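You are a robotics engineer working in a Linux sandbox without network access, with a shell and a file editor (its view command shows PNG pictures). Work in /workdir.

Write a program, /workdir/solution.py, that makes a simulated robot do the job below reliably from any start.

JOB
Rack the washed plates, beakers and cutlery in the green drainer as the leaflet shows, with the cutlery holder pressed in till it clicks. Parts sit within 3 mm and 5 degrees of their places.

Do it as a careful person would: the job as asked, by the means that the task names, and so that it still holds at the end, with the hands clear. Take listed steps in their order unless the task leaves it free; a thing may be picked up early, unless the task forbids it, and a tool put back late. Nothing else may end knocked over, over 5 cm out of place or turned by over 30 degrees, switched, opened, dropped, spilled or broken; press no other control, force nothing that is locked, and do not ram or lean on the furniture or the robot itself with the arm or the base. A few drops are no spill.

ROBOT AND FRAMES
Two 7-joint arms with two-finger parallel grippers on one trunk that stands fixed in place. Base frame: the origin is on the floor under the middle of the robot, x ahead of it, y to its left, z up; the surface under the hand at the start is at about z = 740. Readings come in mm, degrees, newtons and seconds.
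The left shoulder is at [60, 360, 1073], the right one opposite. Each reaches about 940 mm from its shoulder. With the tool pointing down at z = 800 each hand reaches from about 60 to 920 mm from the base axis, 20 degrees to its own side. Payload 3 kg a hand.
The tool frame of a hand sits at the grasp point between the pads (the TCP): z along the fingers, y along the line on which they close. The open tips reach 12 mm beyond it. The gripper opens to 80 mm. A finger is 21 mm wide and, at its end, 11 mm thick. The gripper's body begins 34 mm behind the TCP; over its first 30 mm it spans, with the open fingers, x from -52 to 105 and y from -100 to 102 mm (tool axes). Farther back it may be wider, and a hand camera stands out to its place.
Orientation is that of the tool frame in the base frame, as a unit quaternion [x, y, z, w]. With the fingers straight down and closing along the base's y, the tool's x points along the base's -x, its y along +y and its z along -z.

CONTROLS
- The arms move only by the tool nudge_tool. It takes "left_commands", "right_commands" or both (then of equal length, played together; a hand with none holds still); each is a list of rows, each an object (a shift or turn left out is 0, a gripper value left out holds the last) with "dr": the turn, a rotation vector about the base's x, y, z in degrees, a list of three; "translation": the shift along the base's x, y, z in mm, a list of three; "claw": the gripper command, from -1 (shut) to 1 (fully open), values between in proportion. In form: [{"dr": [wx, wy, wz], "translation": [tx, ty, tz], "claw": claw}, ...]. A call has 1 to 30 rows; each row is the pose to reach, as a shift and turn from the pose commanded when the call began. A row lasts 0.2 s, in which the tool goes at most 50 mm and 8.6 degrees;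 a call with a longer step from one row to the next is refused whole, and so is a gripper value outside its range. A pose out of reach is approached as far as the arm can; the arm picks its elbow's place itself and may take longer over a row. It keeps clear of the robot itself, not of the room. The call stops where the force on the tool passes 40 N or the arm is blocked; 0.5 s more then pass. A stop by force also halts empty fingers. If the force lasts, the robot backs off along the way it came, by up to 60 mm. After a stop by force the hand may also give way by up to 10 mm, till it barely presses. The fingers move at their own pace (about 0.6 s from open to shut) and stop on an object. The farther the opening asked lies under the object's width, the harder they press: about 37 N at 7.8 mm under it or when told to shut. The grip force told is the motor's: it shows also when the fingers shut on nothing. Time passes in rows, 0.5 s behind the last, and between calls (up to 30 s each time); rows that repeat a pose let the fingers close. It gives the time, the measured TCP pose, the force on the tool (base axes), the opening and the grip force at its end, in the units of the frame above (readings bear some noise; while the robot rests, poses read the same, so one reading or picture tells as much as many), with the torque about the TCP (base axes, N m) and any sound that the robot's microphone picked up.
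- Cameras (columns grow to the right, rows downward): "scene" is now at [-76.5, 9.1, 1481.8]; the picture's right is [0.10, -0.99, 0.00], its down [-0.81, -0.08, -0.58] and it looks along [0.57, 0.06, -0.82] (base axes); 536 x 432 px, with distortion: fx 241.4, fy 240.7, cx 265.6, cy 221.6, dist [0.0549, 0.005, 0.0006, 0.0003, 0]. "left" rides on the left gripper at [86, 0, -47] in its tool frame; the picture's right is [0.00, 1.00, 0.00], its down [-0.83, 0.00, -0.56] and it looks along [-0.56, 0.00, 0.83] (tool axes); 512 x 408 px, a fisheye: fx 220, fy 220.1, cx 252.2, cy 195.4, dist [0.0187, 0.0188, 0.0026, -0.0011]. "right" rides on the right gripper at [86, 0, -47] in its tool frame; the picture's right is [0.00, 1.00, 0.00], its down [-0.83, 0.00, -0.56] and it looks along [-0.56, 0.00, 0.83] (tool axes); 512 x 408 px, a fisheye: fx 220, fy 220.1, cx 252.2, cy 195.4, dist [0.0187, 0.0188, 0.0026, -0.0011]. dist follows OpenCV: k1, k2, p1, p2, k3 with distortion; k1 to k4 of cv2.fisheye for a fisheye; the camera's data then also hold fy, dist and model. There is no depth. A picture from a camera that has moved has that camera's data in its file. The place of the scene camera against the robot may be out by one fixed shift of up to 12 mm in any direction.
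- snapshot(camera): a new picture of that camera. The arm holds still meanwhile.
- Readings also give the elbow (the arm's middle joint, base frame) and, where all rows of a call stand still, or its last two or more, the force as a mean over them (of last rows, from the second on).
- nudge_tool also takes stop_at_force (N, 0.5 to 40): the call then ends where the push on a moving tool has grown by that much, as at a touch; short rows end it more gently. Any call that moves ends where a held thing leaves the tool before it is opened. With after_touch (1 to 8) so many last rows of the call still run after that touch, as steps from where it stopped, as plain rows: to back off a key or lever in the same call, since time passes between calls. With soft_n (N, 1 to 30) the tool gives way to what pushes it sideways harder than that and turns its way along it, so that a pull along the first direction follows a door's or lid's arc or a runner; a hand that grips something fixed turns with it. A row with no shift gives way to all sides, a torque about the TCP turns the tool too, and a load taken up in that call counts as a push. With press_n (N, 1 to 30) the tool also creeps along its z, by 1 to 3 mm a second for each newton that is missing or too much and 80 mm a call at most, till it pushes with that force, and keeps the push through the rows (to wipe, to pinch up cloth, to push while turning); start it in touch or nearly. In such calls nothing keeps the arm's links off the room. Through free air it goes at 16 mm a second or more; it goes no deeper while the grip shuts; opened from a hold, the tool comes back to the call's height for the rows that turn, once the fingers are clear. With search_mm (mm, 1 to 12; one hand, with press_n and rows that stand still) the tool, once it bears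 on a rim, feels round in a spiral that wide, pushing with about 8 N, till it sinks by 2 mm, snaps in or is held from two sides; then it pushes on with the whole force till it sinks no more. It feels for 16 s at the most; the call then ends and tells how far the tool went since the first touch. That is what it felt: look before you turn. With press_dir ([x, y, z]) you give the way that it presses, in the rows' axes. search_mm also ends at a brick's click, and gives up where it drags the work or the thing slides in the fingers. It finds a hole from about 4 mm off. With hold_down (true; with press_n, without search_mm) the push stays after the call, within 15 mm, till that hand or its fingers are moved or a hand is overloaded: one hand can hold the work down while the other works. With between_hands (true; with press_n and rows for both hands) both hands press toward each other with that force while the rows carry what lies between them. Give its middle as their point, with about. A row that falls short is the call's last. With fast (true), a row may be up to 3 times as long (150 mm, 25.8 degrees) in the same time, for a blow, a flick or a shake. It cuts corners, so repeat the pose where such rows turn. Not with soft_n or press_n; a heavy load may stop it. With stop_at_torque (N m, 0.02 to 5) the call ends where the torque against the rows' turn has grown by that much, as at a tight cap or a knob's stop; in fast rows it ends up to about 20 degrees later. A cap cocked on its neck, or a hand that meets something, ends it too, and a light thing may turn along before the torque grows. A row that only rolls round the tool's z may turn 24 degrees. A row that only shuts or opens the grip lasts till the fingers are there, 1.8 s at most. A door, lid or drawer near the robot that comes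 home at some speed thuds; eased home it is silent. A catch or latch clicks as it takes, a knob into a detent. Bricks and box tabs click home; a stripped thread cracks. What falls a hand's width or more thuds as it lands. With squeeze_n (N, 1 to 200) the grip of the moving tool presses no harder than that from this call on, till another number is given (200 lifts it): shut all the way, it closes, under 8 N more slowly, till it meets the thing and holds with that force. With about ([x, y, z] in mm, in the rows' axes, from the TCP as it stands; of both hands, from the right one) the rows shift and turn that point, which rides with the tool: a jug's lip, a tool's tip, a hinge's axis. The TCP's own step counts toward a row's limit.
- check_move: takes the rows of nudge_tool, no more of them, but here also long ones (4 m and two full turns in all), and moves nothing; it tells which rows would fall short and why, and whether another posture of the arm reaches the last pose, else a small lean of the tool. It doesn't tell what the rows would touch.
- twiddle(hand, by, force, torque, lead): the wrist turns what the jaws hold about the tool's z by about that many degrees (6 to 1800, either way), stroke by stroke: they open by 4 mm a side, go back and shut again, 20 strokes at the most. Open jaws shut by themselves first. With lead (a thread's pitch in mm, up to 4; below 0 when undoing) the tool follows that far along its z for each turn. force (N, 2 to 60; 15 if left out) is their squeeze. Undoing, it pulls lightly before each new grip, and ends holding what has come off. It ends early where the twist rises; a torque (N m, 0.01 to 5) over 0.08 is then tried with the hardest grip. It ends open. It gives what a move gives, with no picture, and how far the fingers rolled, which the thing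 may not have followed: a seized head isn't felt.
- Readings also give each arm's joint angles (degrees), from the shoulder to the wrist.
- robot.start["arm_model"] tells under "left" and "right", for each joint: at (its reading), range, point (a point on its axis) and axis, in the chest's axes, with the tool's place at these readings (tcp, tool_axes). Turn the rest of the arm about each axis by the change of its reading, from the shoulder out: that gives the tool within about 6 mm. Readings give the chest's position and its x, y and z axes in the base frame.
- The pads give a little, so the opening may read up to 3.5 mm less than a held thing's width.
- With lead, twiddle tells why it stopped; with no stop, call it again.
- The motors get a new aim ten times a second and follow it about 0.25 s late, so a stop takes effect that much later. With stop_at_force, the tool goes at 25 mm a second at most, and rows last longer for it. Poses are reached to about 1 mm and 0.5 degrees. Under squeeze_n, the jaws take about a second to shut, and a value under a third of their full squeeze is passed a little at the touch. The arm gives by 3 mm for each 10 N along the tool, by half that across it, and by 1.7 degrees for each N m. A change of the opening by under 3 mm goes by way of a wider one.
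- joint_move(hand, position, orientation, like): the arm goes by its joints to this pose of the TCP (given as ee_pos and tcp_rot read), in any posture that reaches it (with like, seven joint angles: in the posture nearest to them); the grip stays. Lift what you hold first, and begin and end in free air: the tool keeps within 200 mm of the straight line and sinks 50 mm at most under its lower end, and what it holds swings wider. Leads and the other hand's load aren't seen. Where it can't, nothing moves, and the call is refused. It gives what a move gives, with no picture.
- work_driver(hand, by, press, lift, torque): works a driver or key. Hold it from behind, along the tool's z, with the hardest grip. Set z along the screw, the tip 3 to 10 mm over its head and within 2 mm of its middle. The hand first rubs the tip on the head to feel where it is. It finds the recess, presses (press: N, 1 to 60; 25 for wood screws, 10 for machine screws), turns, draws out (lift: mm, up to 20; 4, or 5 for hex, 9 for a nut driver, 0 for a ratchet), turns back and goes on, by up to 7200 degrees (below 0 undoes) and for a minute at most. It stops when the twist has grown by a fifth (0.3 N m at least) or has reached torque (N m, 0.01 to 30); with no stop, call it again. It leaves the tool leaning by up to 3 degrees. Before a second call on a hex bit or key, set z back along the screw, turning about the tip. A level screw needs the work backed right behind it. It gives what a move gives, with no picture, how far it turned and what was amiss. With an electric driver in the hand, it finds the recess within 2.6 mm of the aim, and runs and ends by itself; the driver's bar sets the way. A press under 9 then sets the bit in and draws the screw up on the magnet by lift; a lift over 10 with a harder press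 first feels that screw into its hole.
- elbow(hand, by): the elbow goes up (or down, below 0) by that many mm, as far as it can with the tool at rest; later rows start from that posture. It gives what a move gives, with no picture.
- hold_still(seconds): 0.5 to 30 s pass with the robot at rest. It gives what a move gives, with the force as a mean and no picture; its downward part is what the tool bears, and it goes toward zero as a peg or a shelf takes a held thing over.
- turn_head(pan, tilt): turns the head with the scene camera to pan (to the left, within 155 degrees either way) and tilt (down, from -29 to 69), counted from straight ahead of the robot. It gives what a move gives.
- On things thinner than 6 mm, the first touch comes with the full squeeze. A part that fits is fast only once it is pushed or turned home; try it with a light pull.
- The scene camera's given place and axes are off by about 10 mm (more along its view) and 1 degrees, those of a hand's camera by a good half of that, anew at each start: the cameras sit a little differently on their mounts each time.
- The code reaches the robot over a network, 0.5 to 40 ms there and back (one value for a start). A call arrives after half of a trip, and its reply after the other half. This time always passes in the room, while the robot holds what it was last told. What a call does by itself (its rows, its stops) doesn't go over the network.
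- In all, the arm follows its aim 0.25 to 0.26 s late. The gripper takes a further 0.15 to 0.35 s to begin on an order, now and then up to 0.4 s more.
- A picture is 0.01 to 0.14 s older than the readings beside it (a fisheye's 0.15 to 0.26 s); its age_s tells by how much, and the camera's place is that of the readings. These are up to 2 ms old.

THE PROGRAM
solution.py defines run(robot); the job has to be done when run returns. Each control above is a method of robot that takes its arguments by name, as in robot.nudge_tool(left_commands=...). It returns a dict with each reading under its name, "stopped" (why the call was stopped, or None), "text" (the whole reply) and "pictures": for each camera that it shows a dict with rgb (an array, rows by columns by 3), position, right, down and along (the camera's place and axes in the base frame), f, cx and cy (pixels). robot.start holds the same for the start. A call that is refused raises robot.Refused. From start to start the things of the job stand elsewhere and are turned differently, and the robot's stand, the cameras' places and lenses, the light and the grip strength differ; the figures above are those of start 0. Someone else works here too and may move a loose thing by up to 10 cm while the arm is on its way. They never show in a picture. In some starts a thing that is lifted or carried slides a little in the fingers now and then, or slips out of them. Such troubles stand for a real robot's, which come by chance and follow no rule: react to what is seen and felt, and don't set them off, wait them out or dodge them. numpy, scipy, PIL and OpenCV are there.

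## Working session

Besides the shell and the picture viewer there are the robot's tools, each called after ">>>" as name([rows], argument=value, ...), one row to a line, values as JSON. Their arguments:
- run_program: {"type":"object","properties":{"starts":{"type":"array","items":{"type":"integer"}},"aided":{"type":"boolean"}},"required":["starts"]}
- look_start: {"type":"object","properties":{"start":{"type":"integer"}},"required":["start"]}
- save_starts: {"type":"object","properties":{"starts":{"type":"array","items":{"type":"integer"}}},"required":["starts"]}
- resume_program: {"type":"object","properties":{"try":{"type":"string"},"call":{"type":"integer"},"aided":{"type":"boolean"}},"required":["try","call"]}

Start 0 reads:
clock: 0.0
left_ee_pos: [643.8, 196.3, 1094.2]
left_tcp_rot: [0.0, 1.0, 0.0, 0.0]
left_force: [1.0, 0.9, -1.1]
left_wrist_torque: [-0.01, -0.03, 0.01]
left_grip_width: 79.6
left_grip_force: 0.0
left_joint angles: [10.5, 9.2, 5.5, 103.3, -0.9, 67.6, 16.3]
left_elbow: [186.8, 328.1, 1371.9]
right_ee_pos: [511.9, -294.4, 1027.5]
right_tcp_rot: [0.0, 1.0, 0.0, 0.0]
right_force: [-0.8, 0.1, -0.1]
right_wrist_torque: [-0.01, -0.02, -0.04]
right_grip_width: 80.0
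right_grip_force: 0.2
right_joint angles: [3.5, -12.5, 4.6, 139.4, 1.3, 53.1, 7.3]
right_elbow: [71.1, -351.6, 1399.9]
chest position: [-0.1, 0.0, 1073.3]
chest axes: [[1.0, -0.0002, 0.0], [0.0002, 1.0, 0.0], [0.0, 0.0, 1.0]]
head pan, tilt: [6.0, 54.8]
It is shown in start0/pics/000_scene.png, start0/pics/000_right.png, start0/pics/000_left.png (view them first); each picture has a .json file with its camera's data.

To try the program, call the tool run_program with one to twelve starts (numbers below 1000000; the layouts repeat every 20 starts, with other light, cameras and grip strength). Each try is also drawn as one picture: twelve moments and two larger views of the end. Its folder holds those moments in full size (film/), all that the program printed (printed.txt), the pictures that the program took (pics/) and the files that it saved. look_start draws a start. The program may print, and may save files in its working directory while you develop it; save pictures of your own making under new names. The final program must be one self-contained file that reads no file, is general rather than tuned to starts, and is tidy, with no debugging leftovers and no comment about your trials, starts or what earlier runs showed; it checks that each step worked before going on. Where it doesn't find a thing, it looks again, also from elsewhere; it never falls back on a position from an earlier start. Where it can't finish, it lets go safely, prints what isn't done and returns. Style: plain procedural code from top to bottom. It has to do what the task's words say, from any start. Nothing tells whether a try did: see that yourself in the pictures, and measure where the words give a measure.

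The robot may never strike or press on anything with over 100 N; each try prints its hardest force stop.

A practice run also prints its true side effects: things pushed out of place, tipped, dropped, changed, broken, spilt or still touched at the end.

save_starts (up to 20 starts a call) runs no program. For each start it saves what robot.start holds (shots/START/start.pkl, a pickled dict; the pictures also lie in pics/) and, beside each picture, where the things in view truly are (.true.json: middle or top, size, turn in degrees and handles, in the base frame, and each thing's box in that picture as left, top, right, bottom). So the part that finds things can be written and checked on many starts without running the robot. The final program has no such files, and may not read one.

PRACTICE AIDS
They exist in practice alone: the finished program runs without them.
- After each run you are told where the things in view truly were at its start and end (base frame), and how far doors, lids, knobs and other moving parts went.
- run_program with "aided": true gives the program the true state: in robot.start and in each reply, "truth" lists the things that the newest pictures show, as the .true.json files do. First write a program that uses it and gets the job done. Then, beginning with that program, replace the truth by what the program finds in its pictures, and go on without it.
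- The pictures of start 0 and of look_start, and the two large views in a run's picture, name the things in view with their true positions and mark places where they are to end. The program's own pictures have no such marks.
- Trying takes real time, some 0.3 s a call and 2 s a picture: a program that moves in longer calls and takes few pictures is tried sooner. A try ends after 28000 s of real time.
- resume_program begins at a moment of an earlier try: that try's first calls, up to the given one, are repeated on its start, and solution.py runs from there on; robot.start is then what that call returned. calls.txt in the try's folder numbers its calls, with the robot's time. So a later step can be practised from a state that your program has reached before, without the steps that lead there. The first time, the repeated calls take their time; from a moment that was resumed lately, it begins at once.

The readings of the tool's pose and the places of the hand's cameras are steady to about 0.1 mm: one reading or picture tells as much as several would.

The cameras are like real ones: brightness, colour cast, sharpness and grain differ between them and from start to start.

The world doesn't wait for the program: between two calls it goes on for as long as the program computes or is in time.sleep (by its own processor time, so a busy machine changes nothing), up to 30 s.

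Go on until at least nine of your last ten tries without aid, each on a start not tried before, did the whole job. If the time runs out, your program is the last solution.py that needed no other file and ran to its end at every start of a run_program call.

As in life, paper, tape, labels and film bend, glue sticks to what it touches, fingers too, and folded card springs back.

```bash
cd /workdir; ls -laR . | head -50; for f in start0/pics/*.json; do echo $f; cat $f; echo; done
```

```text
.:
total 16
drwxr-xr-x  4 agent agent 4096 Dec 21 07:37 .
drwxr-xr-x 22 root  root  4096 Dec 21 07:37 ..
drwxr-xr-x  2 agent agent 4096 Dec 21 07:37 pics
drwxr-xr-x  3 agent agent 4096 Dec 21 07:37 start0

./pics:
total 8
drwxr-xr-x 2 agent agent 4096 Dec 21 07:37 .
drwxr-xr-x 4 agent agent 4096 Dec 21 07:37 ..

./start0:
total 12
drwxr-xr-x 3 agent agent 4096 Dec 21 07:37 .
drwxr-xr-x 4 agent agent 4096 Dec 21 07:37 ..
drwxr-xr-x 2 agent agent 4096 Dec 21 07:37 pics

./start0/pics:
total 864
drwxr-xr-x 2 agent agent   4096 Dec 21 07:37 .
drwxr-xr-x 3 agent agent   4096 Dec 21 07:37 ..
-rw-r--r-- 1 agent agent    271 Jan  1  1970 000_left.json
-rw-r--r-- 1 agent agent 272789 Jan  1  1970 000_left.png
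-rw-r--r-- 1 agent agent    270 Jan  1  1970 000_right.json
-rw-r--r-- 1 agent agent 255009 Jan  1  1970 000_right.png
-rw-r--r-- 1 agent agent    269 Jan  1  1970 000_scene.json
-rw-r--r-- 1 agent agent 330862 Jan  1  1970 000_scene.png
start0/pics/000_left.json
{"position": [557.9, 196.4, 1142.1], "right": [0.0008, 1.0, -0.0005], "down": [0.8272, -0.0004, 0.5619], "along": [0.5619, -0.0008, -0.8272], "f": 220.0, "cx": 252.2, "cy": 195.4, "fy": 220.1, "dist": [0.0187, 0.0188, 0.0026, -0.0011], "model": "fisheye", "age_s": 0.186}
start0/pics/000_right.json
{"position": [427.3, -294.2, 1074.1], "right": [0.0011, 1.0, -0.0008], "down": [0.8272, -0.0004, 0.562], "along": [0.562, -0.0013, -0.8272], "f": 220.0, "cx": 252.2, "cy": 195.4, "fy": 220.1, "dist": [0.0187, 0.0188, 0.0026, -0.0011], "model": "fisheye", "age_s": 0.161}
start0/pics/000_scene.json
{"position": [-76.5, 9.1, 1481.8], "right": [0.1037, -0.9946, 0.0], "down": [-0.8123, -0.0847, -0.577], "along": [0.5739, 0.0598, -0.8167], "f": 241.4, "cx": 265.6, "cy": 221.6, "fy": 240.7, "dist": [0.0549, 0.005, 0.0006, 0.0003, 0], "model": "radial", "age_s": 0.027}
```

View /workdir/start0/pics/000_scene.png

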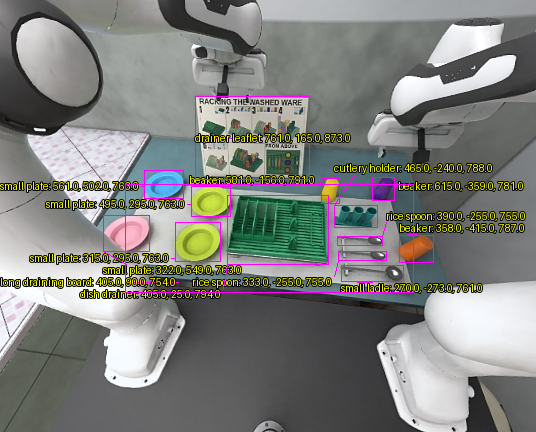

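View /workdir/start0/pics/000_right.png

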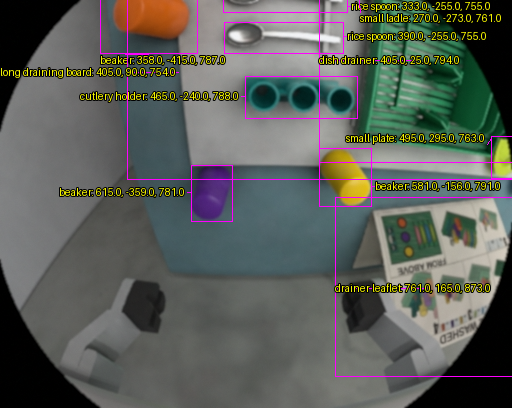

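View /workdir/start0/pics/000_left.png

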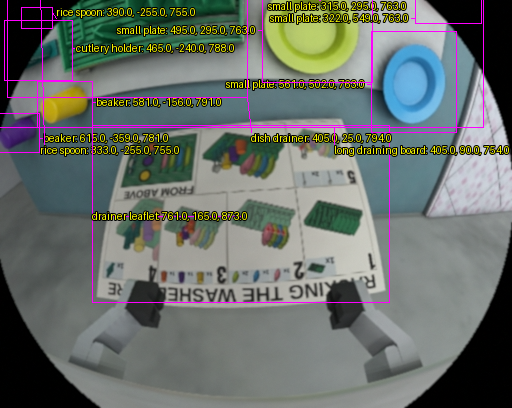

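>>> save_starts(starts=[0,1,2,3,4,5,6,7,8,9,10,11,12,13,14,15,16,17,18,19])

```text
shots/0: start.pkl, pics/000_scene.true.json, pics/000_right.true.json, pics/000_left.true.json
shots/1: start.pkl, pics/000_scene.true.json, pics/000_right.true.json, pics/000_left.true.json
shots/2: start.pkl, pics/000_scene.true.json, pics/000_right.true.json, pics/000_left.true.json
shots/3: start.pkl, pics/000_scene.true.json, pics/000_right.true.json, pics/000_left.true.json
shots/4: start.pkl, pics/000_scene.true.json, pics/000_right.true.json, pics/000_left.true.json
shots/5: start.pkl, pics/000_scene.true.json, pics/000_right.true.json, pics/000_left.true.json
shots/6: start.pkl, pics/000_scene.true.json, pics/000_right.true.json, pics/000_left.true.json
shots/7: start.pkl, pics/000_scene.true.json, pics/000_right.true.json, pics/000_left.true.json
shots/8: start.pkl, pics/000_scene.true.json, pics/000_right.true.json, pics/000_left.true.json
shots/9: start.pkl, pics/000_scene.true.json, pics/000_right.true.json, pics/000_left.true.json
shots/10: start.pkl, pics/000_scene.true.json, pics/000_right.true.json, pics/000_left.true.json
shots/11: start.pkl, pics/000_scene.true.json, pics/000_right.true.json, pics/000_left.true.json
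shots/12: start.pkl, pics/000_scene.true.json, pics/000_right.true.json, pics/000_left.true.json
shots/13: start.pkl, pics/000_scene.true.json, pics/000_right.true.json, pics/000_left.true.json
shots/14: start.pkl, pics/000_scene.true.json, pics/000_right.true.json, pics/000_left.true.json
shots/15: start.pkl, pics/000_scene.true.json, pics/000_right.true.json, pics/000_left.true.json
shots/16: start.pkl, pics/000_scene.true.json, pics/000_right.true.json, pics/000_left.true.json
shots/17: start.pkl, pics/000_scene.true.json, pics/000_right.true.json, pics/000_left.true.json
shots/18: start.pkl, pics/000_scene.true.json, pics/000_right.true.json, pics/000_left.true.json
shots/19: start.pkl, pics/000_scene.true.json, pics/000_right.true.json, pics/000_left.true.json
```

>>> look_start(start=1)

```text
clock: 0.0
left_ee_pos: [582.1, 269.0, 1097.9]
left_tcp_rot: [0.0, 1.0, 0.0, 0.0]
left_force: [-0.2, -0.2, -0.5]
left_wrist_torque: [0.01, 0.0, -0.01]
left_grip_width: 79.8
left_grip_force: 0.1
left_joint angles: [4.0, -4.2, 5.7, 119.4, 0.5, 64.7, 9.5]
left_elbow: [118.0, 349.7, 1393.3]
right_ee_pos: [571.9, -302.9, 1068.2]
right_tcp_rot: [0.0, 1.0, 0.0, 0.0]
right_force: [0.3, 1.0, 0.8]
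right_wrist_torque: [0.01, 0.01, -0.01]
right_grip_width: 80.1
right_grip_force: 0.1
right_joint angles: [3.1, -5.3, 3.1, 125.2, 0.3, 60.1, 6.1]
right_elbow: [112.5, -351.9, 1395.1]
chest position: [0.1, -0.0, 1073.2]
chest axes: [[1.0, 0.0, 0.0], [0.0, 1.0, 0.0], [0.0, 0.0, 1.0]]
head pan, tilt: [11.4, 52.1]
pictures: runs/002_start1/pics/000_scene.png, runs/002_start1/pics/000_right.png, runs/002_start1/pics/000_left.png
```

```bash
cd /workdir; ls -R shots/0; cat shots/0/pics/000_scene.true.json; echo; python3 -c "
import pickle
d=pickle.load(open('shots/0/start.pkl','rb'))
for k,v in d.items():
    if k=='pictures':
        for c,p in v.items():
            print(c,{kk:(vv if kk!='rgb' else vv.shape) for kk,vv in p.items()})
    else: print(k,v)
"; nproc; free -g; python3 -V; pip list 2>/dev/null
```

```text
shots/0:
pics
start.pkl

shots/0/pics:
000_left.json
000_left.png
000_left.true.json
000_right.json
000_right.png
000_right.true.json
000_scene.json
000_scene.png
000_scene.true.json
{"time_s": 0.0, "things": [{"name": "small plate", "centre": [315.0, 295.0, 763.0], "size": [150.0, 150.0, 26.0], "yaw": -90.0, "tilt": 0, "foot_top_z": [750.0, 776.0], "box": [175, 222, 220, 261]}, {"name": "small plate", "centre": [561.0, 502.0, 763.0], "size": [150.0, 150.0, 26.0], "yaw": 109.0, "tilt": 0, "foot_top_z": [750.0, 776.0], "box": [144, 170, 183, 198]}, {"name": "small plate", "centre": [495.0, 295.0, 763.0], "size": [150.0, 150.0, 26.0], "yaw": -90.0, "tilt": 0, "foot_top_z": [750.0, 776.0], "box": [191, 186, 230, 216]}, {"name": "small plate", "centre": [322.0, 549.0, 763.0], "size": [150.0, 150.0, 26.0], "yaw": -2.0, "tilt": 0, "foot_top_z": [750.0, 776.0], "box": [103, 215, 149, 251]}, {"name": "beaker", "centre": [358.0, -415.0, 787.0], "size": [58.0, 57.0, 82.0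], "yaw": 136.0, "tilt": 15, "foot_top_z": [737.0, 837.0], "box": [399, 235, 433, 262]}, {"name": "beaker", "centre": [615.0, -359.0, 781.0], "size": [58.0, 57.0, 82.0], "yaw": 126.0, "tilt": 0, "foot_top_z": [740.0, 822.0], "box": [372, 177, 394, 200]}, {"name": "beaker", "centre": [581.0, -156.0, 791.0], "size": [58.0, 57.0, 82.0], "yaw": 21.0, "tilt": 0, "foot_top_z": [750.0, 832.0], "box": [321, 178, 339, 203]}, {"name": "rice spoon", "centre": [390.0, -255.0, 755.0], "size": [10.0, 33.0, 150.0], "yaw": 27.0, "tilt": 90, "foot_top_z": [750.0, 760.0], "box": [337, 236, 382, 245]}, {"name": "rice spoon", "centre": [333.0, -255.0, 755.0], "size": [10.0, 33.0, 150.0], "yaw": 27.0, "tilt": 90, "foot_top_z": [750.0, 760.0], "box": [338, 251, 386, 260]}, {"name": "small ladle", "centre": [270.0, -273.0, 761.0], "size": [21.0, 48.0, 185.0], "yaw": 101.0, "tilt": 90, "foot_top_z": [750.0, 771.0], "box": [341, 265, 403, 281]}, {"name": "cutlery holder", "centre": [465.0, -240.0, 788.0], "size": [34.0, 128.0, 75.0], "yaw": -179.0, "tilt": 0, "foot_top_z": [750.0, 825.0], "box": [334, 205, 377, 227]}, {"name": "drainer leaflet", "centre": [761.0, 165.0, 873.0], "size": [420.0, 193.0, 265.0], "yaw": -86.0, "tilt": 0, "foot_top_z": [740.0, 1005.0], "box": [195, 96, 309, 179]}, {"name": "dish drainer", "centre": [405.0, 25.0, 794.0], "size": [330.0, 240.0, 88.0], "yaw": -90.0, "tilt": 0, "foot_top_z": [750.0, 838.0], "box": [227, 195, 328, 264]}, {"name": "long draining board", "centre": [405.0, 90.0, 754.0], "size": [970.0, 360.0, 29.0], "yaw": -90.0, "tilt": 0, "foot_top_z": [740.0, 769.0], "box": [125, 184, 413, 292]}]}
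stopped None
text clock: 0.0
left_ee_pos: [643.8, 196.3, 1094.2]
left_tcp_rot: [0.0, 1.0, 0.0, 0.0]
left_force: [1.0, 0.9, -1.1]
left_wrist_torque: [-0.01, -0.03, 0.01]
left_grip_width: 79.6
left_grip_force: 0.0
left_joint angles: [10.5, 9.2, 5.5, 103.3, -0.9, 67.6, 16.3]
left_elbow: [186.8, 328.1, 1371.9]
right_ee_pos: [511.9, -294.4, 1027.5]
right_tcp_rot: [0.0, 1.0, 0.0, 0.0]
right_force: [-0.8, 0.1, -0.1]
right_wrist_torque: [-0.01, -0.02, -0.04]
right_grip_width: 80.0
right_grip_force: 0.2
right_joint angles: [3.5, -12.5, 4.6, 139.4, 1.3, 53.1, 7.3]
right_elbow: [71.1, -351.6, 1399.9]
chest position: [-0.1, 0.0, 1073.3]
chest axes: [[1.0, -0.0002, 0.0], [0.0002, 1.0, 0.0], [0.0, 0.0, 1.0]]
head pan, tilt: [6.0, 54.8]
clock 0.0
left_ee_pos [643.8, 196.3, 1094.2]
left_tcp_rot [0.0, 1.0, 0.0, 0.0]
left_force [1.0, 0.9, -1.1]
left_wrist_torque [-0.01, -0.03, 0.01]
left_grip_width 79.6
left_grip_force 0.0
left_joint angles [10.5, 9.2, 5.5, 103.3, -0.9, 67.6, 16.3]
left_elbow [186.8, 328.1, 1371.9]
right_ee_pos [511.9, -294.4, 1027.5]
right_tcp_rot [0.0, 1.0, 0.0, 0.0]
right_force [-0.8, 0.1, -0.1]
right_wrist_torque [-0.01, -0.02, -0.04]
right_grip_width 80.0
right_grip_force 0.2
right_joint angles [3.5, -12.5, 4.6, 139.4, 1.3, 53.1, 7.3]
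right_elbow [71.1, -351.6, 1399.9]
chest position [-0.1, 0.0, 1073.3]
chest axes [[1.0, -0.0002, 0.0], [0.0002, 1.0, 0.0], [0.0, 0.0, 1.0]]
head pan, tilt [6.0, 54.8]
scene {'position': array([ -76.5,    9.1, 1481.8]), 'right': array([ 0.1037, -0.9946,  0.    ]), 'down': array([-0.8123, -0.0847, -0.577 ]), 'along': array([ 0.5739,  0.0598, -0.8167]), 'f': 241.4, 'cx': 265.6, 'cy': 221.6, 'fy': 240.7, 'dist': array([0.0549, 0.005 , 0.0006, 0.0003, 0.    ]), 'model': 'radial', 'age_s': 0.027, 'rgb': (432, 536, 3)}
right {'position': array([ 427.3, -294.2, 1074.1]), 'right': array([ 1.1e-03,  1.0e+00, -8.0e-04]), 'down': array([ 8.272e-01, -4.000e-04,  5.620e-01]), 'along': array([ 0.562 , -0.0013, -0.8272]), 'f': 220.0, 'cx': 252.2, 'cy': 195.4, 'fy': 220.1, 'dist': array([ 0.0187,  0.0188,  0.0026, -0.0011]), 'model': 'fisheye', 'age_s': 0.161, 'rgb': (408, 512, 3)}
left {'position': array([ 557.9,  196.4, 1142.1]), 'right': array([ 8.e-04,  1.e+00, -5.e-04]), 'down': array([ 8.272e-01, -4.000e-04,  5.619e-01]), 'along': array([ 5.619e-01, -8.000e-04, -8.272e-01]), 'f': 220.0, 'cx': 252.2, 'cy': 195.4, 'fy': 220.1, 'dist': array([ 0.0187,  0.0188,  0.0026, -0.0011]), 'model': 'fisheye', 'age_s': 0.186, 'rgb': (408, 512, 3)}
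arm_model {'left': {'at': [10.54, 9.21, 5.45, 103.28, -0.94, 67.57, 16.27], 'range': [[-164.0, 164.0], [-99.0, 99.0], [-164.0, 164.0], [6.0, 174.0], [-164.0, 164.0], [-33.0, 179.0], [-209.0, 119.0]], 'point': [[60.0, 360.0, 0.0], [60.0, 360.0, 0.0], [109.7, 350.8, 311.9], [188.0, 328.2, 298.8], [559.3, 221.2, 228.5], [559.3, 221.2, 228.5], [643.7, 196.5, 121.4]], 'axis': [[0.0, 0.0, -1.0], [0.1829, 0.9831, 0.0], [-0.1573, 0.0293, -0.9871], [0.2743, 0.9615, -0.0152], [-0.8872, 0.2591, 0.3817], [0.2803, 0.9599, -0.0001], [0.0001, 0.0, 1.0]], 'slides': [False, False, False, False, False, False, False], 'tcp': [643.7, 196.5, 21.4], 'tool_axes': [[-1.0, 0.0002, 0.0001], [0.0002, 1.0, 0.0], [-0.0001, 0.0, -1.0]]}, 'right': {'at': [3.55, -12.52, 4.62, 139.42, 1.26, 53.07, 7.31], 'range': [[-164.0, 164.0], [-99.0, 99.0], [-164.0, 164.0], [6.0, 174.0], [-164.0, 164.0], [-33.0, 179.0], [-209.0, 119.0]], 'point': [[60.0, -360.0, 0.0], [60.0, -360.0, 0.0], [-8.4, -364.2, 308.5], [71.4, -352.6, 326.3], [424.7, -305.5, 161.5], [424.7, -305.5, 161.5], [512.0, -294.3, 54.5]], 'axis': [[0.0, 0.0, 1.0], [-0.0619, 0.9981, 0.0], [-0.2163, -0.0134, 0.9762], [-0.1402, 0.99, -0.0175], [0.7928, 0.1017, -0.6009], [-0.1271, 0.9919, 0.0001], [-0.0002, 0.0001, -1.0]], 'slides': [False, False, False, False, False, False, False], 'tcp': [512.0, -294.3, -45.5], 'tool_axes': [[-1.0, 0.0002, 0.0002], [0.0002, 1.0, 0.0001], [-0.0002, 0.0001, -1.0]]}}
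2
               total        used        free      shared  buff/cache   available
Mem:               3           0           3           0           0           3
Swap:              0           0           0
Python 3.13.15
```

View /workdir/runs/002_start1/pics/000_scene.png

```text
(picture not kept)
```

```bash
cd /workdir; python3 -c "
import json
for s in range(20):
    th={}
    L=[]
    for c in ['scene','left','right']:
        for t in json.load(open(f'shots/{s}/pics/000_{c}.true.json'))['things']:
            k=(t['name'],tuple(t['centre']))
            if k not in th: th[k]=t
    print('---',s)
    for k,t in sorted(th.items()):
        print('  ',t['name'],[int(v) for v in t['centre']],'yaw',t['yaw'],'tilt',t['tilt'],t['foot_top_z'], t['size'] if t['name'] in ('drainer leaflet','long draining board') or t['name'] not in ('small plate','beaker','rice spoon','small ladle','cutlery holder','dish drainer') else '', {kk:v for kk,v in t.items() if kk not in ('name','centre','size','yaw','tilt','foot_top_z','box')} or '')
"
python3 -c "
import numpy, scipy, cv2, PIL; print(numpy.__version__, scipy.__version__, cv2.__version__, PIL.__version__)
try:
    import matplotlib; print('mpl')
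except Exception as e: print(e)
try:
    import mujoco; print('mj')
except Exception as e: print(e)
"
```

```text
--- 0
   beaker [358, -415, 787] yaw 136.0 tilt 15 [737.0, 837.0]  
   beaker [581, -156, 791] yaw 21.0 tilt 0 [750.0, 832.0]  
   beaker [615, -359, 781] yaw 126.0 tilt 0 [740.0, 822.0]  
   cutlery holder [465, -240, 788] yaw -179.0 tilt 0 [750.0, 825.0]  
   dish drainer [405, 25, 794] yaw -90.0 tilt 0 [750.0, 838.0]  
   drainer leaflet [761, 165, 873] yaw -86.0 tilt 0 [740.0, 1005.0] [420.0, 193.0, 265.0] 
   long draining board [405, 90, 754] yaw -90.0 tilt 0 [740.0, 769.0] [970.0, 360.0, 29.0] 
   rice spoon [333, -255, 755] yaw 27.0 tilt 90 [750.0, 760.0]  
   rice spoon [390, -255, 755] yaw 27.0 tilt 90 [750.0, 760.0]  
   small ladle [270, -273, 761] yaw 101.0 tilt 90 [750.0, 771.0]  
   small plate [315, 295, 763] yaw -90.0 tilt 0 [750.0, 776.0]  
   small plate [322, 549, 763] yaw -2.0 tilt 0 [750.0, 776.0]  
   small plate [495, 295, 763] yaw -90.0 tilt 0 [750.0, 776.0]  
   small plate [561, 502, 763] yaw 109.0 tilt 0 [750.0, 776.0]  
--- 1
   beaker [561, -283, 791] yaw 18.0 tilt 0 [750.0, 832.0]  
   beaker [708, 8, 787] yaw -122.0 tilt 14 [737.0, 836.0]  
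   beaker [735, -205, 781] yaw 10.0 tilt 0 [740.0, 822.0]  
   cutlery holder [492, -367, 788] yaw -88.0 tilt 0 [750.0, 825.0]  
   dish drainer [505, 25, 794] yaw -90.0 tilt 0 [750.0, 838.0]  
   drainer leaflet [862, 156, 873] yaw -90.0 tilt 0 [740.0, 1005.0] [420.0, 193.0, 265.0] 
   long draining board [505, 90, 754] yaw -90.0 tilt 0 [740.0, 769.0] [970.0, 360.0, 29.0] 
   rice spoon [433, -255, 755] yaw 27.0 tilt 90 [750.0, 760.0]  
   rice spoon [490, -255, 755] yaw 27.0 tilt 90 [750.0, 760.0]  
   small ladle [370, -273, 761] yaw 101.0 tilt 90 [750.0, 771.0]  
   small plate [415, 295, 763] yaw -90.0 tilt 0 [750.0, 776.0]  
   small plate [457, 523, 763] yaw -51.0 tilt 0 [750.0, 776.0]  
   small plate [626, 312, 763] yaw -180.0 tilt 0 [750.0, 776.0]  
   small plate [676, 488, 763] yaw 3.0 tilt 0 [750.0, 776.0]  
--- 2
   beaker [455, -411, 766] yaw 170.0 tilt 94 [725.0, 806.0]  
   beaker [658, -107, 787] yaw 138.0 tilt 14 [737.0, 836.0]  
   beaker [664, -301, 781] yaw 81.0 tilt 0 [740.0, 822.0]  
   cutlery holder [541, -213, 788] yaw 119.0 tilt 0 [750.0, 825.0]  
   dish drainer [455, 75, 794] yaw -90.0 tilt 0 [750.0, 838.0]  
   drainer leaflet [755, 190, 873] yaw -89.0 tilt 0 [740.0, 1005.0] [420.0, 193.0, 265.0] 
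   long draining board [455, 140, 754] yaw -90.0 tilt 0 [740.0, 769.0] [970.0, 360.0, 29.0] 
   rice spoon [383, -205, 755] yaw 26.0 tilt 90 [750.0, 760.0]  
   rice spoon [440, -205, 755] yaw 26.0 tilt 90 [750.0, 760.0]  
   small ladle [320, -223, 761] yaw 100.0 tilt 90 [750.0, 771.0]  
   small plate [354, 584, 763] yaw 119.0 tilt 0 [750.0, 776.0]  
   small plate [365, 345, 763] yaw -90.0 tilt 0 [750.0, 776.0]  
   small plate [545, 345, 763] yaw -90.0 tilt 0 [750.0, 776.0]  
   small plate [561, 574, 763] yaw 106.0 tilt 0 [750.0, 776.0]  
--- 3
   beaker [572, -389, 781] yaw 39.0 tilt 0 [740.0, 822.0]  
   beaker [679, -331, 781] yaw -164.0 tilt 0 [740.0, 822.0]  
   beaker [692, -124, 781] yaw -142.0 tilt 0 [740.0, 822.0]  
   cutlery holder [513, -220, 788] yaw 0.0 tilt 0 [750.0, 825.0]  
   dish drainer [455, 75, 794] yaw -90.0 tilt 0 [750.0, 838.0]  
   drainer leaflet [776, 173, 873] yaw -90.0 tilt 0 [740.0, 1005.0] [420.0, 193.0, 265.0] 
   long draining board [455, 140, 754] yaw -90.0 tilt 0 [740.0, 769.0] [970.0, 360.0, 29.0] 
   rice spoon [383, -205, 755] yaw 26.0 tilt 90 [750.0, 760.0]  
   rice spoon [440, -205, 755] yaw 26.0 tilt 90 [750.0, 760.0]  
   small ladle [320, -223, 761] yaw 100.0 tilt 90 [750.0, 771.0]  
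   small plate [365, 345, 763] yaw -90.0 tilt 0 [750.0, 776.0]  
   small plate [365, 525, 763] yaw -90.0 tilt 0 [750.0, 776.0]  
   small plate [545, 345, 763] yaw -90.0 tilt 0 [750.0, 776.0]  
   small plate [568, 561, 763] yaw -167.0 tilt 0 [750.0, 776.0]  
--- 4
   beaker [394, -428, 781] yaw -134.0 tilt 0 [740.0, 822.0]  
   beaker [484, -424, 781] yaw 89.0 tilt 0 [740.0, 822.0]  
   beaker [677, -356, 781] yaw -150.0 tilt 0 [740.0, 822.0]  
   cutlery holder [595, -215, 788] yaw -74.0 tilt 0 [750.0, 825.0]  
   dish drainer [455, 25, 794] yaw -90.0 tilt 0 [750.0, 838.0]  
   drainer leaflet [795, 125, 873] yaw -88.0 tilt 0 [740.0, 1005.0] [420.0, 193.0, 265.0] 
   long draining board [455, 90, 754] yaw -90.0 tilt 0 [740.0, 769.0] [970.0, 360.0, 29.0] 
   rice spoon [383, -255, 755] yaw 27.0 tilt 90 [750.0, 760.0]  
   rice spoon [440, -255, 755] yaw 27.0 tilt 90 [750.0, 760.0]  
   small ladle [320, -273, 761] yaw 101.0 tilt 90 [750.0, 771.0]  
   small plate [337, 553, 763] yaw -57.0 tilt 0 [750.0, 776.0]  
   small plate [361, 325, 763] yaw 178.0 tilt 0 [750.0, 776.0]  
   small plate [594, 281, 763] yaw 179.0 tilt 0 [750.0, 776.0]  
   small plate [617, 509, 763] yaw -53.0 tilt 0 [750.0, 776.0]  
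--- 5
   beaker [508, -321, 791] yaw 102.0 tilt 0 [750.0, 832.0]  
   beaker [675, -88, 775] yaw 99.0 tilt 80 [740.0, 810.0]  
   beaker [681, -388, 781] yaw 23.0 tilt 0 [740.0, 822.0]  
   cutlery holder [520, -471, 788] yaw -13.0 tilt 0 [750.0, 825.0]  
   dish drainer [455, -75, 794] yaw -90.0 tilt 0 [750.0, 838.0]  
   drainer leaflet [813, 60, 873] yaw -92.0 tilt 0 [740.0, 1005.0] [420.0, 193.0, 265.0] 
   long draining board [455, -10, 754] yaw -90.0 tilt 0 [740.0, 769.0] [970.0, 360.0, 29.0] 
   rice spoon [383, -355, 755] yaw 27.0 tilt 90 [750.0, 760.0]  
   rice spoon [440, -355, 755] yaw 27.0 tilt 90 [750.0, 760.0]  
   small ladle [320, -373, 761] yaw 100.0 tilt 90 [750.0, 771.0]  
   small plate [327, 409, 763] yaw 94.0 tilt 0 [750.0, 776.0]  
   small plate [345, 206, 763] yaw -14.0 tilt 0 [750.0, 776.0]  
   small plate [545, 195, 763] yaw -90.0 tilt 0 [750.0, 776.0]  
   small plate [587, 368, 763] yaw -172.0 tilt 0 [750.0, 776.0]  
--- 6
   beaker [443, -399, 766] yaw 21.0 tilt 94 [729.0, 803.0]  
   beaker [685, -141, 781] yaw 144.0 tilt 0 [740.0, 822.0]  
   beaker [686, -333, 766] yaw -177.0 tilt 94 [733.0, 799.0]  
   cutlery holder [554, -270, 788] yaw 170.0 tilt 0 [750.0, 825.0]  
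   dish drainer [455, 75, 794] yaw -90.0 tilt 0 [750.0, 838.0]  
   drainer leaflet [805, 167, 873] yaw -96.0 tilt 0 [740.0, 1005.0] [420.0, 193.0, 265.0] 
   long draining board [455, 140, 754] yaw -90.0 tilt 0 [740.0, 769.0] [970.0, 360.0, 29.0] 
   rice spoon [383, -205, 755] yaw 26.0 tilt 90 [750.0, 760.0]  
   rice spoon [440, -205, 755] yaw 26.0 tilt 90 [750.0, 760.0]  
   small ladle [320, -223, 761] yaw 100.0 tilt 90 [750.0, 771.0]  
   small plate [360, 621, 763] yaw 73.0 tilt 0 [750.0, 776.0]  
   small plate [365, 345, 763] yaw -90.0 tilt 0 [750.0, 776.0]  
   small plate [545, 345, 763] yaw -90.0 tilt 0 [750.0, 776.0]  
   small plate [599, 573, 763] yaw 9.0 tilt 0 [750.0, 776.0]  
--- 7
   beaker [570, -464, 791] yaw -17.0 tilt 0 [750.0, 832.0]  
   beaker [668, -537, 781] yaw -105.0 tilt 0 [740.0, 822.0]  
   beaker [728, -395, 781] yaw 27.0 tilt 0 [740.0, 822.0]  
   cutlery holder [454, -529, 778] yaw -82.0 tilt 0 [740.0, 815.0]  
   dish drainer [505, -75, 794] yaw -90.0 tilt 0 [750.0, 838.0]  
   drainer leaflet [827, 91, 873] yaw -88.0 tilt 0 [740.0, 1005.0] [420.0, 193.0, 265.0] 
   long draining board [505, -10, 754] yaw -90.0 tilt 0 [740.0, 769.0] [970.0, 360.0, 29.0] 
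   rice spoon [433, -355, 755] yaw 26.0 tilt 90 [750.0, 760.0]  
   rice spoon [490, -355, 755] yaw 26.0 tilt 90 [750.0, 760.0]  
   small ladle [370, -373, 761] yaw 100.0 tilt 90 [750.0, 771.0]  
   small plate [409, 404, 763] yaw 93.0 tilt 0 [750.0, 776.0]  
   small plate [415, 195, 763] yaw -90.0 tilt 0 [750.0, 776.0]  
   small plate [595, 195, 763] yaw -90.0 tilt 0 [750.0, 776.0]  
   small plate [665, 439, 763] yaw -70.0 tilt 0 [750.0, 776.0]  
--- 8
   beaker [444, -276, 791] yaw 89.0 tilt 0 [750.0, 832.0]  
   beaker [512, -117, 791] yaw 82.0 tilt 0 [750.0, 832.0]  
   beaker [618, -115, 781] yaw 4.0 tilt 0 [740.0, 822.0]  
   cutlery holder [587, -344, 778] yaw 86.0 tilt 0 [740.0, 815.0]  
   dish drainer [405, 125, 794] yaw -90.0 tilt 0 [750.0, 838.0]  
   drainer leaflet [748, 198, 873] yaw -85.0 tilt 0 [740.0, 1005.0] [420.0, 193.0, 265.0] 
   long draining board [405, 190, 754] yaw -90.0 tilt 0 [740.0, 769.0] [970.0, 360.0, 29.0] 
   rice spoon [333, -155, 755] yaw 26.0 tilt 90 [750.0, 760.0]  
   rice spoon [390, -155, 755] yaw 26.0 tilt 90 [750.0, 760.0]  
   small ladle [270, -173, 761] yaw 100.0 tilt 90 [750.0, 771.0]  
   small plate [315, 395, 763] yaw -90.0 tilt 0 [750.0, 776.0]  
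   small plate [315, 575, 763] yaw -90.0 tilt 0 [750.0, 776.0]  
   small plate [511, 660, 763] yaw 104.0 tilt 0 [750.0, 776.0]  
   small plate [536, 429, 763] yaw 94.0 tilt 0 [750.0, 776.0]  
--- 9
   beaker [620, -483, 781] yaw 84.0 tilt 0 [740.0, 822.0]  
   beaker [734, -272, 781] yaw -169.0 tilt 0 [740.0, 822.0]  
   beaker [736, -358, 781] yaw 176.0 tilt 0 [740.0, 822.0]  
   cutlery holder [593, -311, 788] yaw 106.0 tilt 0 [750.0, 825.0]  
   dish drainer [505, -25, 794] yaw -90.0 tilt 0 [750.0, 838.0]  
   drainer leaflet [836, 105, 873] yaw -94.0 tilt 0 [740.0, 1005.0] [420.0, 193.0, 265.0] 
   long draining board [505, 40, 754] yaw -90.0 tilt 0 [740.0, 769.0] [970.0, 360.0, 29.0] 
   rice spoon [433, -305, 755] yaw 26.0 tilt 90 [750.0, 760.0]  
   rice spoon [490, -305, 755] yaw 26.0 tilt 90 [750.0, 760.0]  
   small ladle [370, -323, 761] yaw 100.0 tilt 90 [750.0, 771.0]  
   small plate [380, 512, 763] yaw -49.0 tilt 0 [750.0, 776.0]  
   small plate [401, 294, 763] yaw 108.0 tilt 0 [750.0, 776.0]  
   small plate [607, 280, 763] yaw 1.0 tilt 0 [750.0, 776.0]  
   small plate [622, 506, 763] yaw -29.0 tilt 0 [750.0, 776.0]  
--- 10
   beaker [399, -373, 786] yaw -53.0 tilt 12 [737.0, 835.0]  
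   beaker [561, -369, 787] yaw 169.0 tilt 13 [739.0, 834.0]  
   beaker [629, -155, 781] yaw -64.0 tilt 0 [740.0, 822.0]  
   cutlery holder [517, -174, 788] yaw -16.0 tilt 0 [750.0, 825.0]  
   dish drainer [405, 75, 794] yaw -90.0 tilt 0 [750.0, 838.0]  
   drainer leaflet [705, 133, 873] yaw -88.0 tilt 0 [740.0, 1005.0] [420.0, 193.0, 265.0] 
   long draining board [405, 140, 754] yaw -90.0 tilt 0 [740.0, 769.0] [970.0, 360.0, 29.0] 
   rice spoon [333, -205, 755] yaw 27.0 tilt 90 [750.0, 760.0]  
   rice spoon [390, -205, 755] yaw 27.0 tilt 90 [750.0, 760.0]  
   small ladle [270, -223, 761] yaw 101.0 tilt 90 [750.0, 771.0]  
   small plate [272, 347, 763] yaw 16.0 tilt 0 [750.0, 776.0]  
   small plate [338, 545, 763] yaw -166.0 tilt 0 [750.0, 776.0]  
   small plate [495, 345, 763] yaw -90.0 tilt 0 [750.0, 776.0]  
   small plate [567, 541, 763] yaw 166.0 tilt 0 [750.0, 776.0]  
--- 11
   beaker [515, -415, 787] yaw -95.0 tilt 15 [739.0, 835.0]  
   beaker [597, -418, 787] yaw 130.0 tilt 14 [737.0, 836.0]  
   beaker [729, -379, 781] yaw 69.0 tilt 0 [740.0, 822.0]  
   cutlery holder [701, -223, 786] yaw 129.0 tilt 8 [740.0, 832.0]  
   dish drainer [505, 25, 794] yaw -90.0 tilt 0 [750.0, 838.0]  
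   drainer leaflet [854, 118, 873] yaw -86.0 tilt 0 [740.0, 1005.0] [420.0, 193.0, 265.0] 
   long draining board [505, 90, 754] yaw -90.0 tilt 0 [740.0, 769.0] [970.0, 360.0, 29.0] 
   rice spoon [433, -255, 755] yaw 26.0 tilt 90 [750.0, 760.0]  
   rice spoon [490, -255, 755] yaw 26.0 tilt 90 [750.0, 760.0]  
   small ladle [370, -273, 761] yaw 100.0 tilt 90 [750.0, 771.0]  
   small plate [379, 531, 763] yaw 48.0 tilt 0 [750.0, 776.0]  
   small plate [383, 304, 763] yaw -95.0 tilt 0 [750.0, 776.0]  
   small plate [590, 512, 763] yaw -178.0 tilt 0 [750.0, 776.0]  
   small plate [647, 319, 763] yaw 177.0 tilt 0 [750.0, 776.0]  
--- 12
   beaker [531, -375, 781] yaw -15.0 tilt 0 [740.0, 822.0]  
   beaker [705, -84, 787] yaw 133.0 tilt 15 [737.0, 837.0]  
   beaker [711, -313, 786] yaw 8.0 tilt 13 [739.0, 834.0]  
   cutlery holder [563, -220, 788] yaw 0.0 tilt 0 [750.0, 825.0]  
   dish drainer [505, 75, 794] yaw -90.0 tilt 0 [750.0, 838.0]  
   drainer leaflet [852, 133, 873] yaw -89.0 tilt 0 [740.0, 1005.0] [420.0, 193.0, 265.0] 
   long draining board [505, 140, 754] yaw -90.0 tilt 0 [740.0, 769.0] [970.0, 360.0, 29.0] 
   rice spoon [433, -205, 755] yaw 27.0 tilt 90 [750.0, 760.0]  
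   rice spoon [490, -205, 755] yaw 27.0 tilt 90 [750.0, 760.0]  
   small ladle [370, -223, 761] yaw 101.0 tilt 90 [750.0, 771.0]  
   small plate [389, 556, 763] yaw 96.0 tilt 0 [750.0, 776.0]  
   small plate [415, 345, 763] yaw -90.0 tilt 0 [750.0, 776.0]  
   small plate [595, 345, 763] yaw -90.0 tilt 0 [750.0, 776.0]  
   small plate [680, 568, 763] yaw 14.0 tilt 0 [750.0, 776.0]  
--- 13
   beaker [572, -240, 791] yaw 1.0 tilt 0 [750.0, 832.0]  
   beaker [675, -220, 791] yaw -142.0 tilt 0 [750.0, 832.0]  
   beaker [675, -68, 791] yaw -113.0 tilt 0 [750.0, 832.0]  
   cutlery holder [454, -417, 757] yaw 69.0 tilt 91 [739.0, 774.0]  
   dish drainer [505, 75, 794] yaw -90.0 tilt 0 [750.0, 838.0]  
   drainer leaflet [843, 152, 873] yaw -85.0 tilt 0 [740.0, 1005.0] [420.0, 193.0, 265.0] 
   long draining board [505, 140, 754] yaw -90.0 tilt 0 [740.0, 769.0] [970.0, 360.0, 29.0] 
   rice spoon [433, -205, 755] yaw 27.0 tilt 90 [750.0, 760.0]  
   rice spoon [490, -205, 755] yaw 27.0 tilt 90 [750.0, 760.0]  
   small ladle [370, -223, 761] yaw 101.0 tilt 90 [750.0, 771.0]  
   small plate [401, 607, 763] yaw 150.0 tilt 0 [750.0, 776.0]  
   small plate [415, 345, 763] yaw -90.0 tilt 0 [750.0, 776.0]  
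   small plate [595, 345, 763] yaw -90.0 tilt 0 [750.0, 776.0]  
   small plate [641, 571, 763] yaw -109.0 tilt 0 [750.0, 776.0]  
--- 14
   beaker [593, -220, 791] yaw -90.0 tilt 0 [750.0, 832.0]  
   beaker [660, -371, 781] yaw -26.0 tilt 0 [740.0, 822.0]  
   beaker [677, -152, 781] yaw 161.0 tilt 0 [740.0, 822.0]  
   cutlery holder [513, -220, 788] yaw 0.0 tilt 0 [750.0, 825.0]  
   dish drainer [455, 75, 794] yaw -90.0 tilt 0 [750.0, 838.0]  
   drainer leaflet [784, 154, 873] yaw -97.0 tilt 0 [740.0, 1005.0] [420.0, 193.0, 265.0] 
   long draining board [455, 140, 754] yaw -90.0 tilt 0 [740.0, 769.0] [970.0, 360.0, 29.0] 
   rice spoon [383, -205, 755] yaw 27.0 tilt 90 [750.0, 760.0]  
   rice spoon [440, -205, 755] yaw 27.0 tilt 90 [750.0, 760.0]  
   small ladle [320, -223, 761] yaw 101.0 tilt 90 [750.0, 771.0]  
   small plate [365, 345, 763] yaw -90.0 tilt 0 [750.0, 776.0]  
   small plate [389, 542, 763] yaw 13.0 tilt 0 [750.0, 776.0]  
   small plate [545, 345, 763] yaw -90.0 tilt 0 [750.0, 776.0]  
   small plate [598, 590, 763] yaw -163.0 tilt 0 [750.0, 776.0]  
--- 15
   beaker [454, -422, 786] yaw 100.0 tilt 12 [739.0, 833.0]  
   beaker [540, -448, 781] yaw -155.0 tilt 0 [740.0, 822.0]  
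   beaker [673, -288, 781] yaw -46.0 tilt 0 [740.0, 822.0]  
   cutlery holder [657, -416, 778] yaw 1.0 tilt 0 [740.0, 815.0]  
   dish drainer [455, 25, 794] yaw -90.0 tilt 0 [750.0, 838.0]  
   drainer leaflet [763, 107, 873] yaw -93.0 tilt 0 [740.0, 1005.0] [420.0, 193.0, 265.0] 
   long draining board [455, 90, 754] yaw -90.0 tilt 0 [740.0, 769.0] [970.0, 360.0, 29.0] 
   rice spoon [383, -255, 755] yaw 26.0 tilt 90 [750.0, 760.0]  
   rice spoon [440, -255, 755] yaw 26.0 tilt 90 [750.0, 760.0]  
   small ladle [320, -273, 761] yaw 100.0 tilt 90 [750.0, 771.0]  
   small plate [333, 307, 763] yaw 157.0 tilt 0 [750.0, 776.0]  
   small plate [352, 544, 763] yaw 11.0 tilt 0 [750.0, 776.0]  
   small plate [545, 295, 763] yaw -90.0 tilt 0 [750.0, 776.0]  
   small plate [615, 506, 763] yaw -146.0 tilt 0 [750.0, 776.0]  
--- 16
   beaker [545, -532, 781] yaw -118.0 tilt 0 [740.0, 822.0]  
   beaker [715, -443, 781] yaw -95.0 tilt 0 [740.0, 822.0]  
   beaker [738, -284, 781] yaw 84.0 tilt 0 [740.0, 822.0]  
   cutlery holder [606, -370, 788] yaw 108.0 tilt 0 [750.0, 825.0]  
   dish drainer [505, -75, 794] yaw -90.0 tilt 0 [750.0, 838.0]  
   drainer leaflet [847, 57, 873] yaw -96.0 tilt 0 [740.0, 1005.0] [420.0, 193.0, 265.0] 
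   long draining board [505, -10, 754] yaw -90.0 tilt 0 [740.0, 769.0] [970.0, 360.0, 29.0] 
   rice spoon [433, -355, 755] yaw 27.0 tilt 90 [750.0, 760.0]  
   rice spoon [490, -355, 755] yaw 27.0 tilt 90 [750.0, 760.0]  
   small ladle [370, -373, 761] yaw 101.0 tilt 90 [750.0, 771.0]  
   small plate [415, 195, 763] yaw -90.0 tilt 0 [750.0, 776.0]  
   small plate [460, 434, 763] yaw 131.0 tilt 0 [750.0, 776.0]  
   small plate [595, 195, 763] yaw -90.0 tilt 0 [750.0, 776.0]  
   small plate [674, 389, 763] yaw -5.0 tilt 0 [750.0, 776.0]  
--- 17
   beaker [641, -386, 791] yaw 22.0 tilt 0 [750.0, 832.0]  
   beaker [705, -37, 787] yaw -134.0 tilt 15 [737.0, 837.0]  
   beaker [733, -154, 766] yaw -91.0 tilt 94 [725.0, 806.0]  
   cutlery holder [484, -465, 757] yaw 68.0 tilt 91 [739.0, 774.0]  
   dish drainer [505, 25, 794] yaw -90.0 tilt 0 [750.0, 838.0]  
   drainer leaflet [866, 95, 873] yaw -93.0 tilt 0 [740.0, 1005.0] [420.0, 193.0, 265.0] 
   long draining board [505, 90, 754] yaw -90.0 tilt 0 [740.0, 769.0] [970.0, 360.0, 29.0] 
   rice spoon [433, -255, 755] yaw 26.0 tilt 90 [750.0, 760.0]  
   rice spoon [490, -255, 755] yaw 26.0 tilt 90 [750.0, 760.0]  
   small ladle [370, -273, 761] yaw 100.0 tilt 90 [750.0, 771.0]  
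   small plate [399, 510, 763] yaw 25.0 tilt 0 [750.0, 776.0]  
   small plate [403, 283, 763] yaw -179.0 tilt 0 [750.0, 776.0]  
   small plate [595, 295, 763] yaw -90.0 tilt 0 [750.0, 776.0]  
   small plate [595, 475, 763] yaw -90.0 tilt 0 [750.0, 776.0]  
--- 18
   beaker [585, -403, 781] yaw 131.0 tilt 0 [740.0, 822.0]  
   beaker [678, 58, 787] yaw -106.0 tilt 53 [732.0, 842.0]  
   beaker [686, -232, 781] yaw 52.0 tilt 0 [740.0, 822.0]  
   cutlery holder [565, -288, 788] yaw -130.0 tilt 0 [750.0, 825.0]  
   dish drainer [455, 75, 794] yaw -90.0 tilt 0 [750.0, 838.0]  
   drainer leaflet [793, 84, 873] yaw -89.0 tilt 0 [740.0, 1005.0] [420.0, 193.0, 265.0] 
   long draining board [455, 140, 754] yaw -90.0 tilt 0 [740.0, 769.0] [970.0, 360.0, 29.0] 
   rice spoon [383, -205, 755] yaw 27.0 tilt 90 [750.0, 760.0]  
   rice spoon [440, -205, 755] yaw 27.0 tilt 90 [750.0, 760.0]  
   small ladle [320, -223, 761] yaw 101.0 tilt 90 [750.0, 771.0]  
   small plate [365, 345, 763] yaw -90.0 tilt 0 [750.0, 776.0]  
   small plate [365, 525, 763] yaw -90.0 tilt 0 [750.0, 776.0]  
   small plate [545, 525, 763] yaw -90.0 tilt 0 [750.0, 776.0]  
   small plate [602, 353, 763] yaw -91.0 tilt 0 [750.0, 776.0]  
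--- 19
   beaker [465, -437, 781] yaw -61.0 tilt 0 [740.0, 822.0]  
   beaker [583, 78, 791] yaw -90.0 tilt 0 [750.0, 832.0]  
   beaker [641, -342, 765] yaw 120.0 tilt 94 [728.0, 803.0]  
   cutlery holder [461, -305, 788] yaw 4.0 tilt 0 [750.0, 825.0]  
   dish drainer [405, 25, 794] yaw -90.0 tilt 0 [750.0, 838.0]  
   drainer leaflet [749, 27, 873] yaw -87.0 tilt 0 [740.0, 1005.0] [420.0, 193.0, 265.0] 
   long draining board [405, 90, 754] yaw -90.0 tilt 0 [740.0, 769.0] [970.0, 360.0, 29.0] 
   rice spoon [333, -255, 755] yaw 26.0 tilt 90 [750.0, 760.0]  
   rice spoon [390, -255, 755] yaw 26.0 tilt 90 [750.0, 760.0]  
   small ladle [270, -273, 761] yaw 101.0 tilt 90 [750.0, 771.0]  
   small plate [270, 330, 763] yaw -148.0 tilt 0 [750.0, 776.0]  
   small plate [281, 539, 763] yaw -95.0 tilt 0 [750.0, 776.0]  
   small plate [523, 305, 763] yaw -82.0 tilt 0 [750.0, 776.0]  
   small plate [537, 562, 763] yaw 114.0 tilt 0 [750.0, 776.0]  
2.3.5 1.16.1 4.12.0 12.3.0
No module named 'matplotlib'
mj
```

```bash
cd /workdir; mkdir -p dev/v; python3 -c "
import pickle, numpy as np, cv2
ims=[]
for s in range(20):
    d=pickle.load(open(f'shots/{s}/start.pkl','rb'))
    im=d['pictures']['scene']['rgb'][60:330,60:480].copy()
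    cv2.putText(im,str(s),(5,20),0,0.7,(255,0,0),2)
    ims.append(im)
for k in range(2):
    g=np.vstack([np.hstack(ims[k*10+r*4:k*10+r*4+4]+[np.zeros_like(ims[0])]*(4-len(ims[k*10+r*4:k*10+r*4+4]))) for r in range(3)])
    cv2.imwrite(f'dev/v/all{k}.png',g[:,:,::-1])
"
```

```text
(no output)
```

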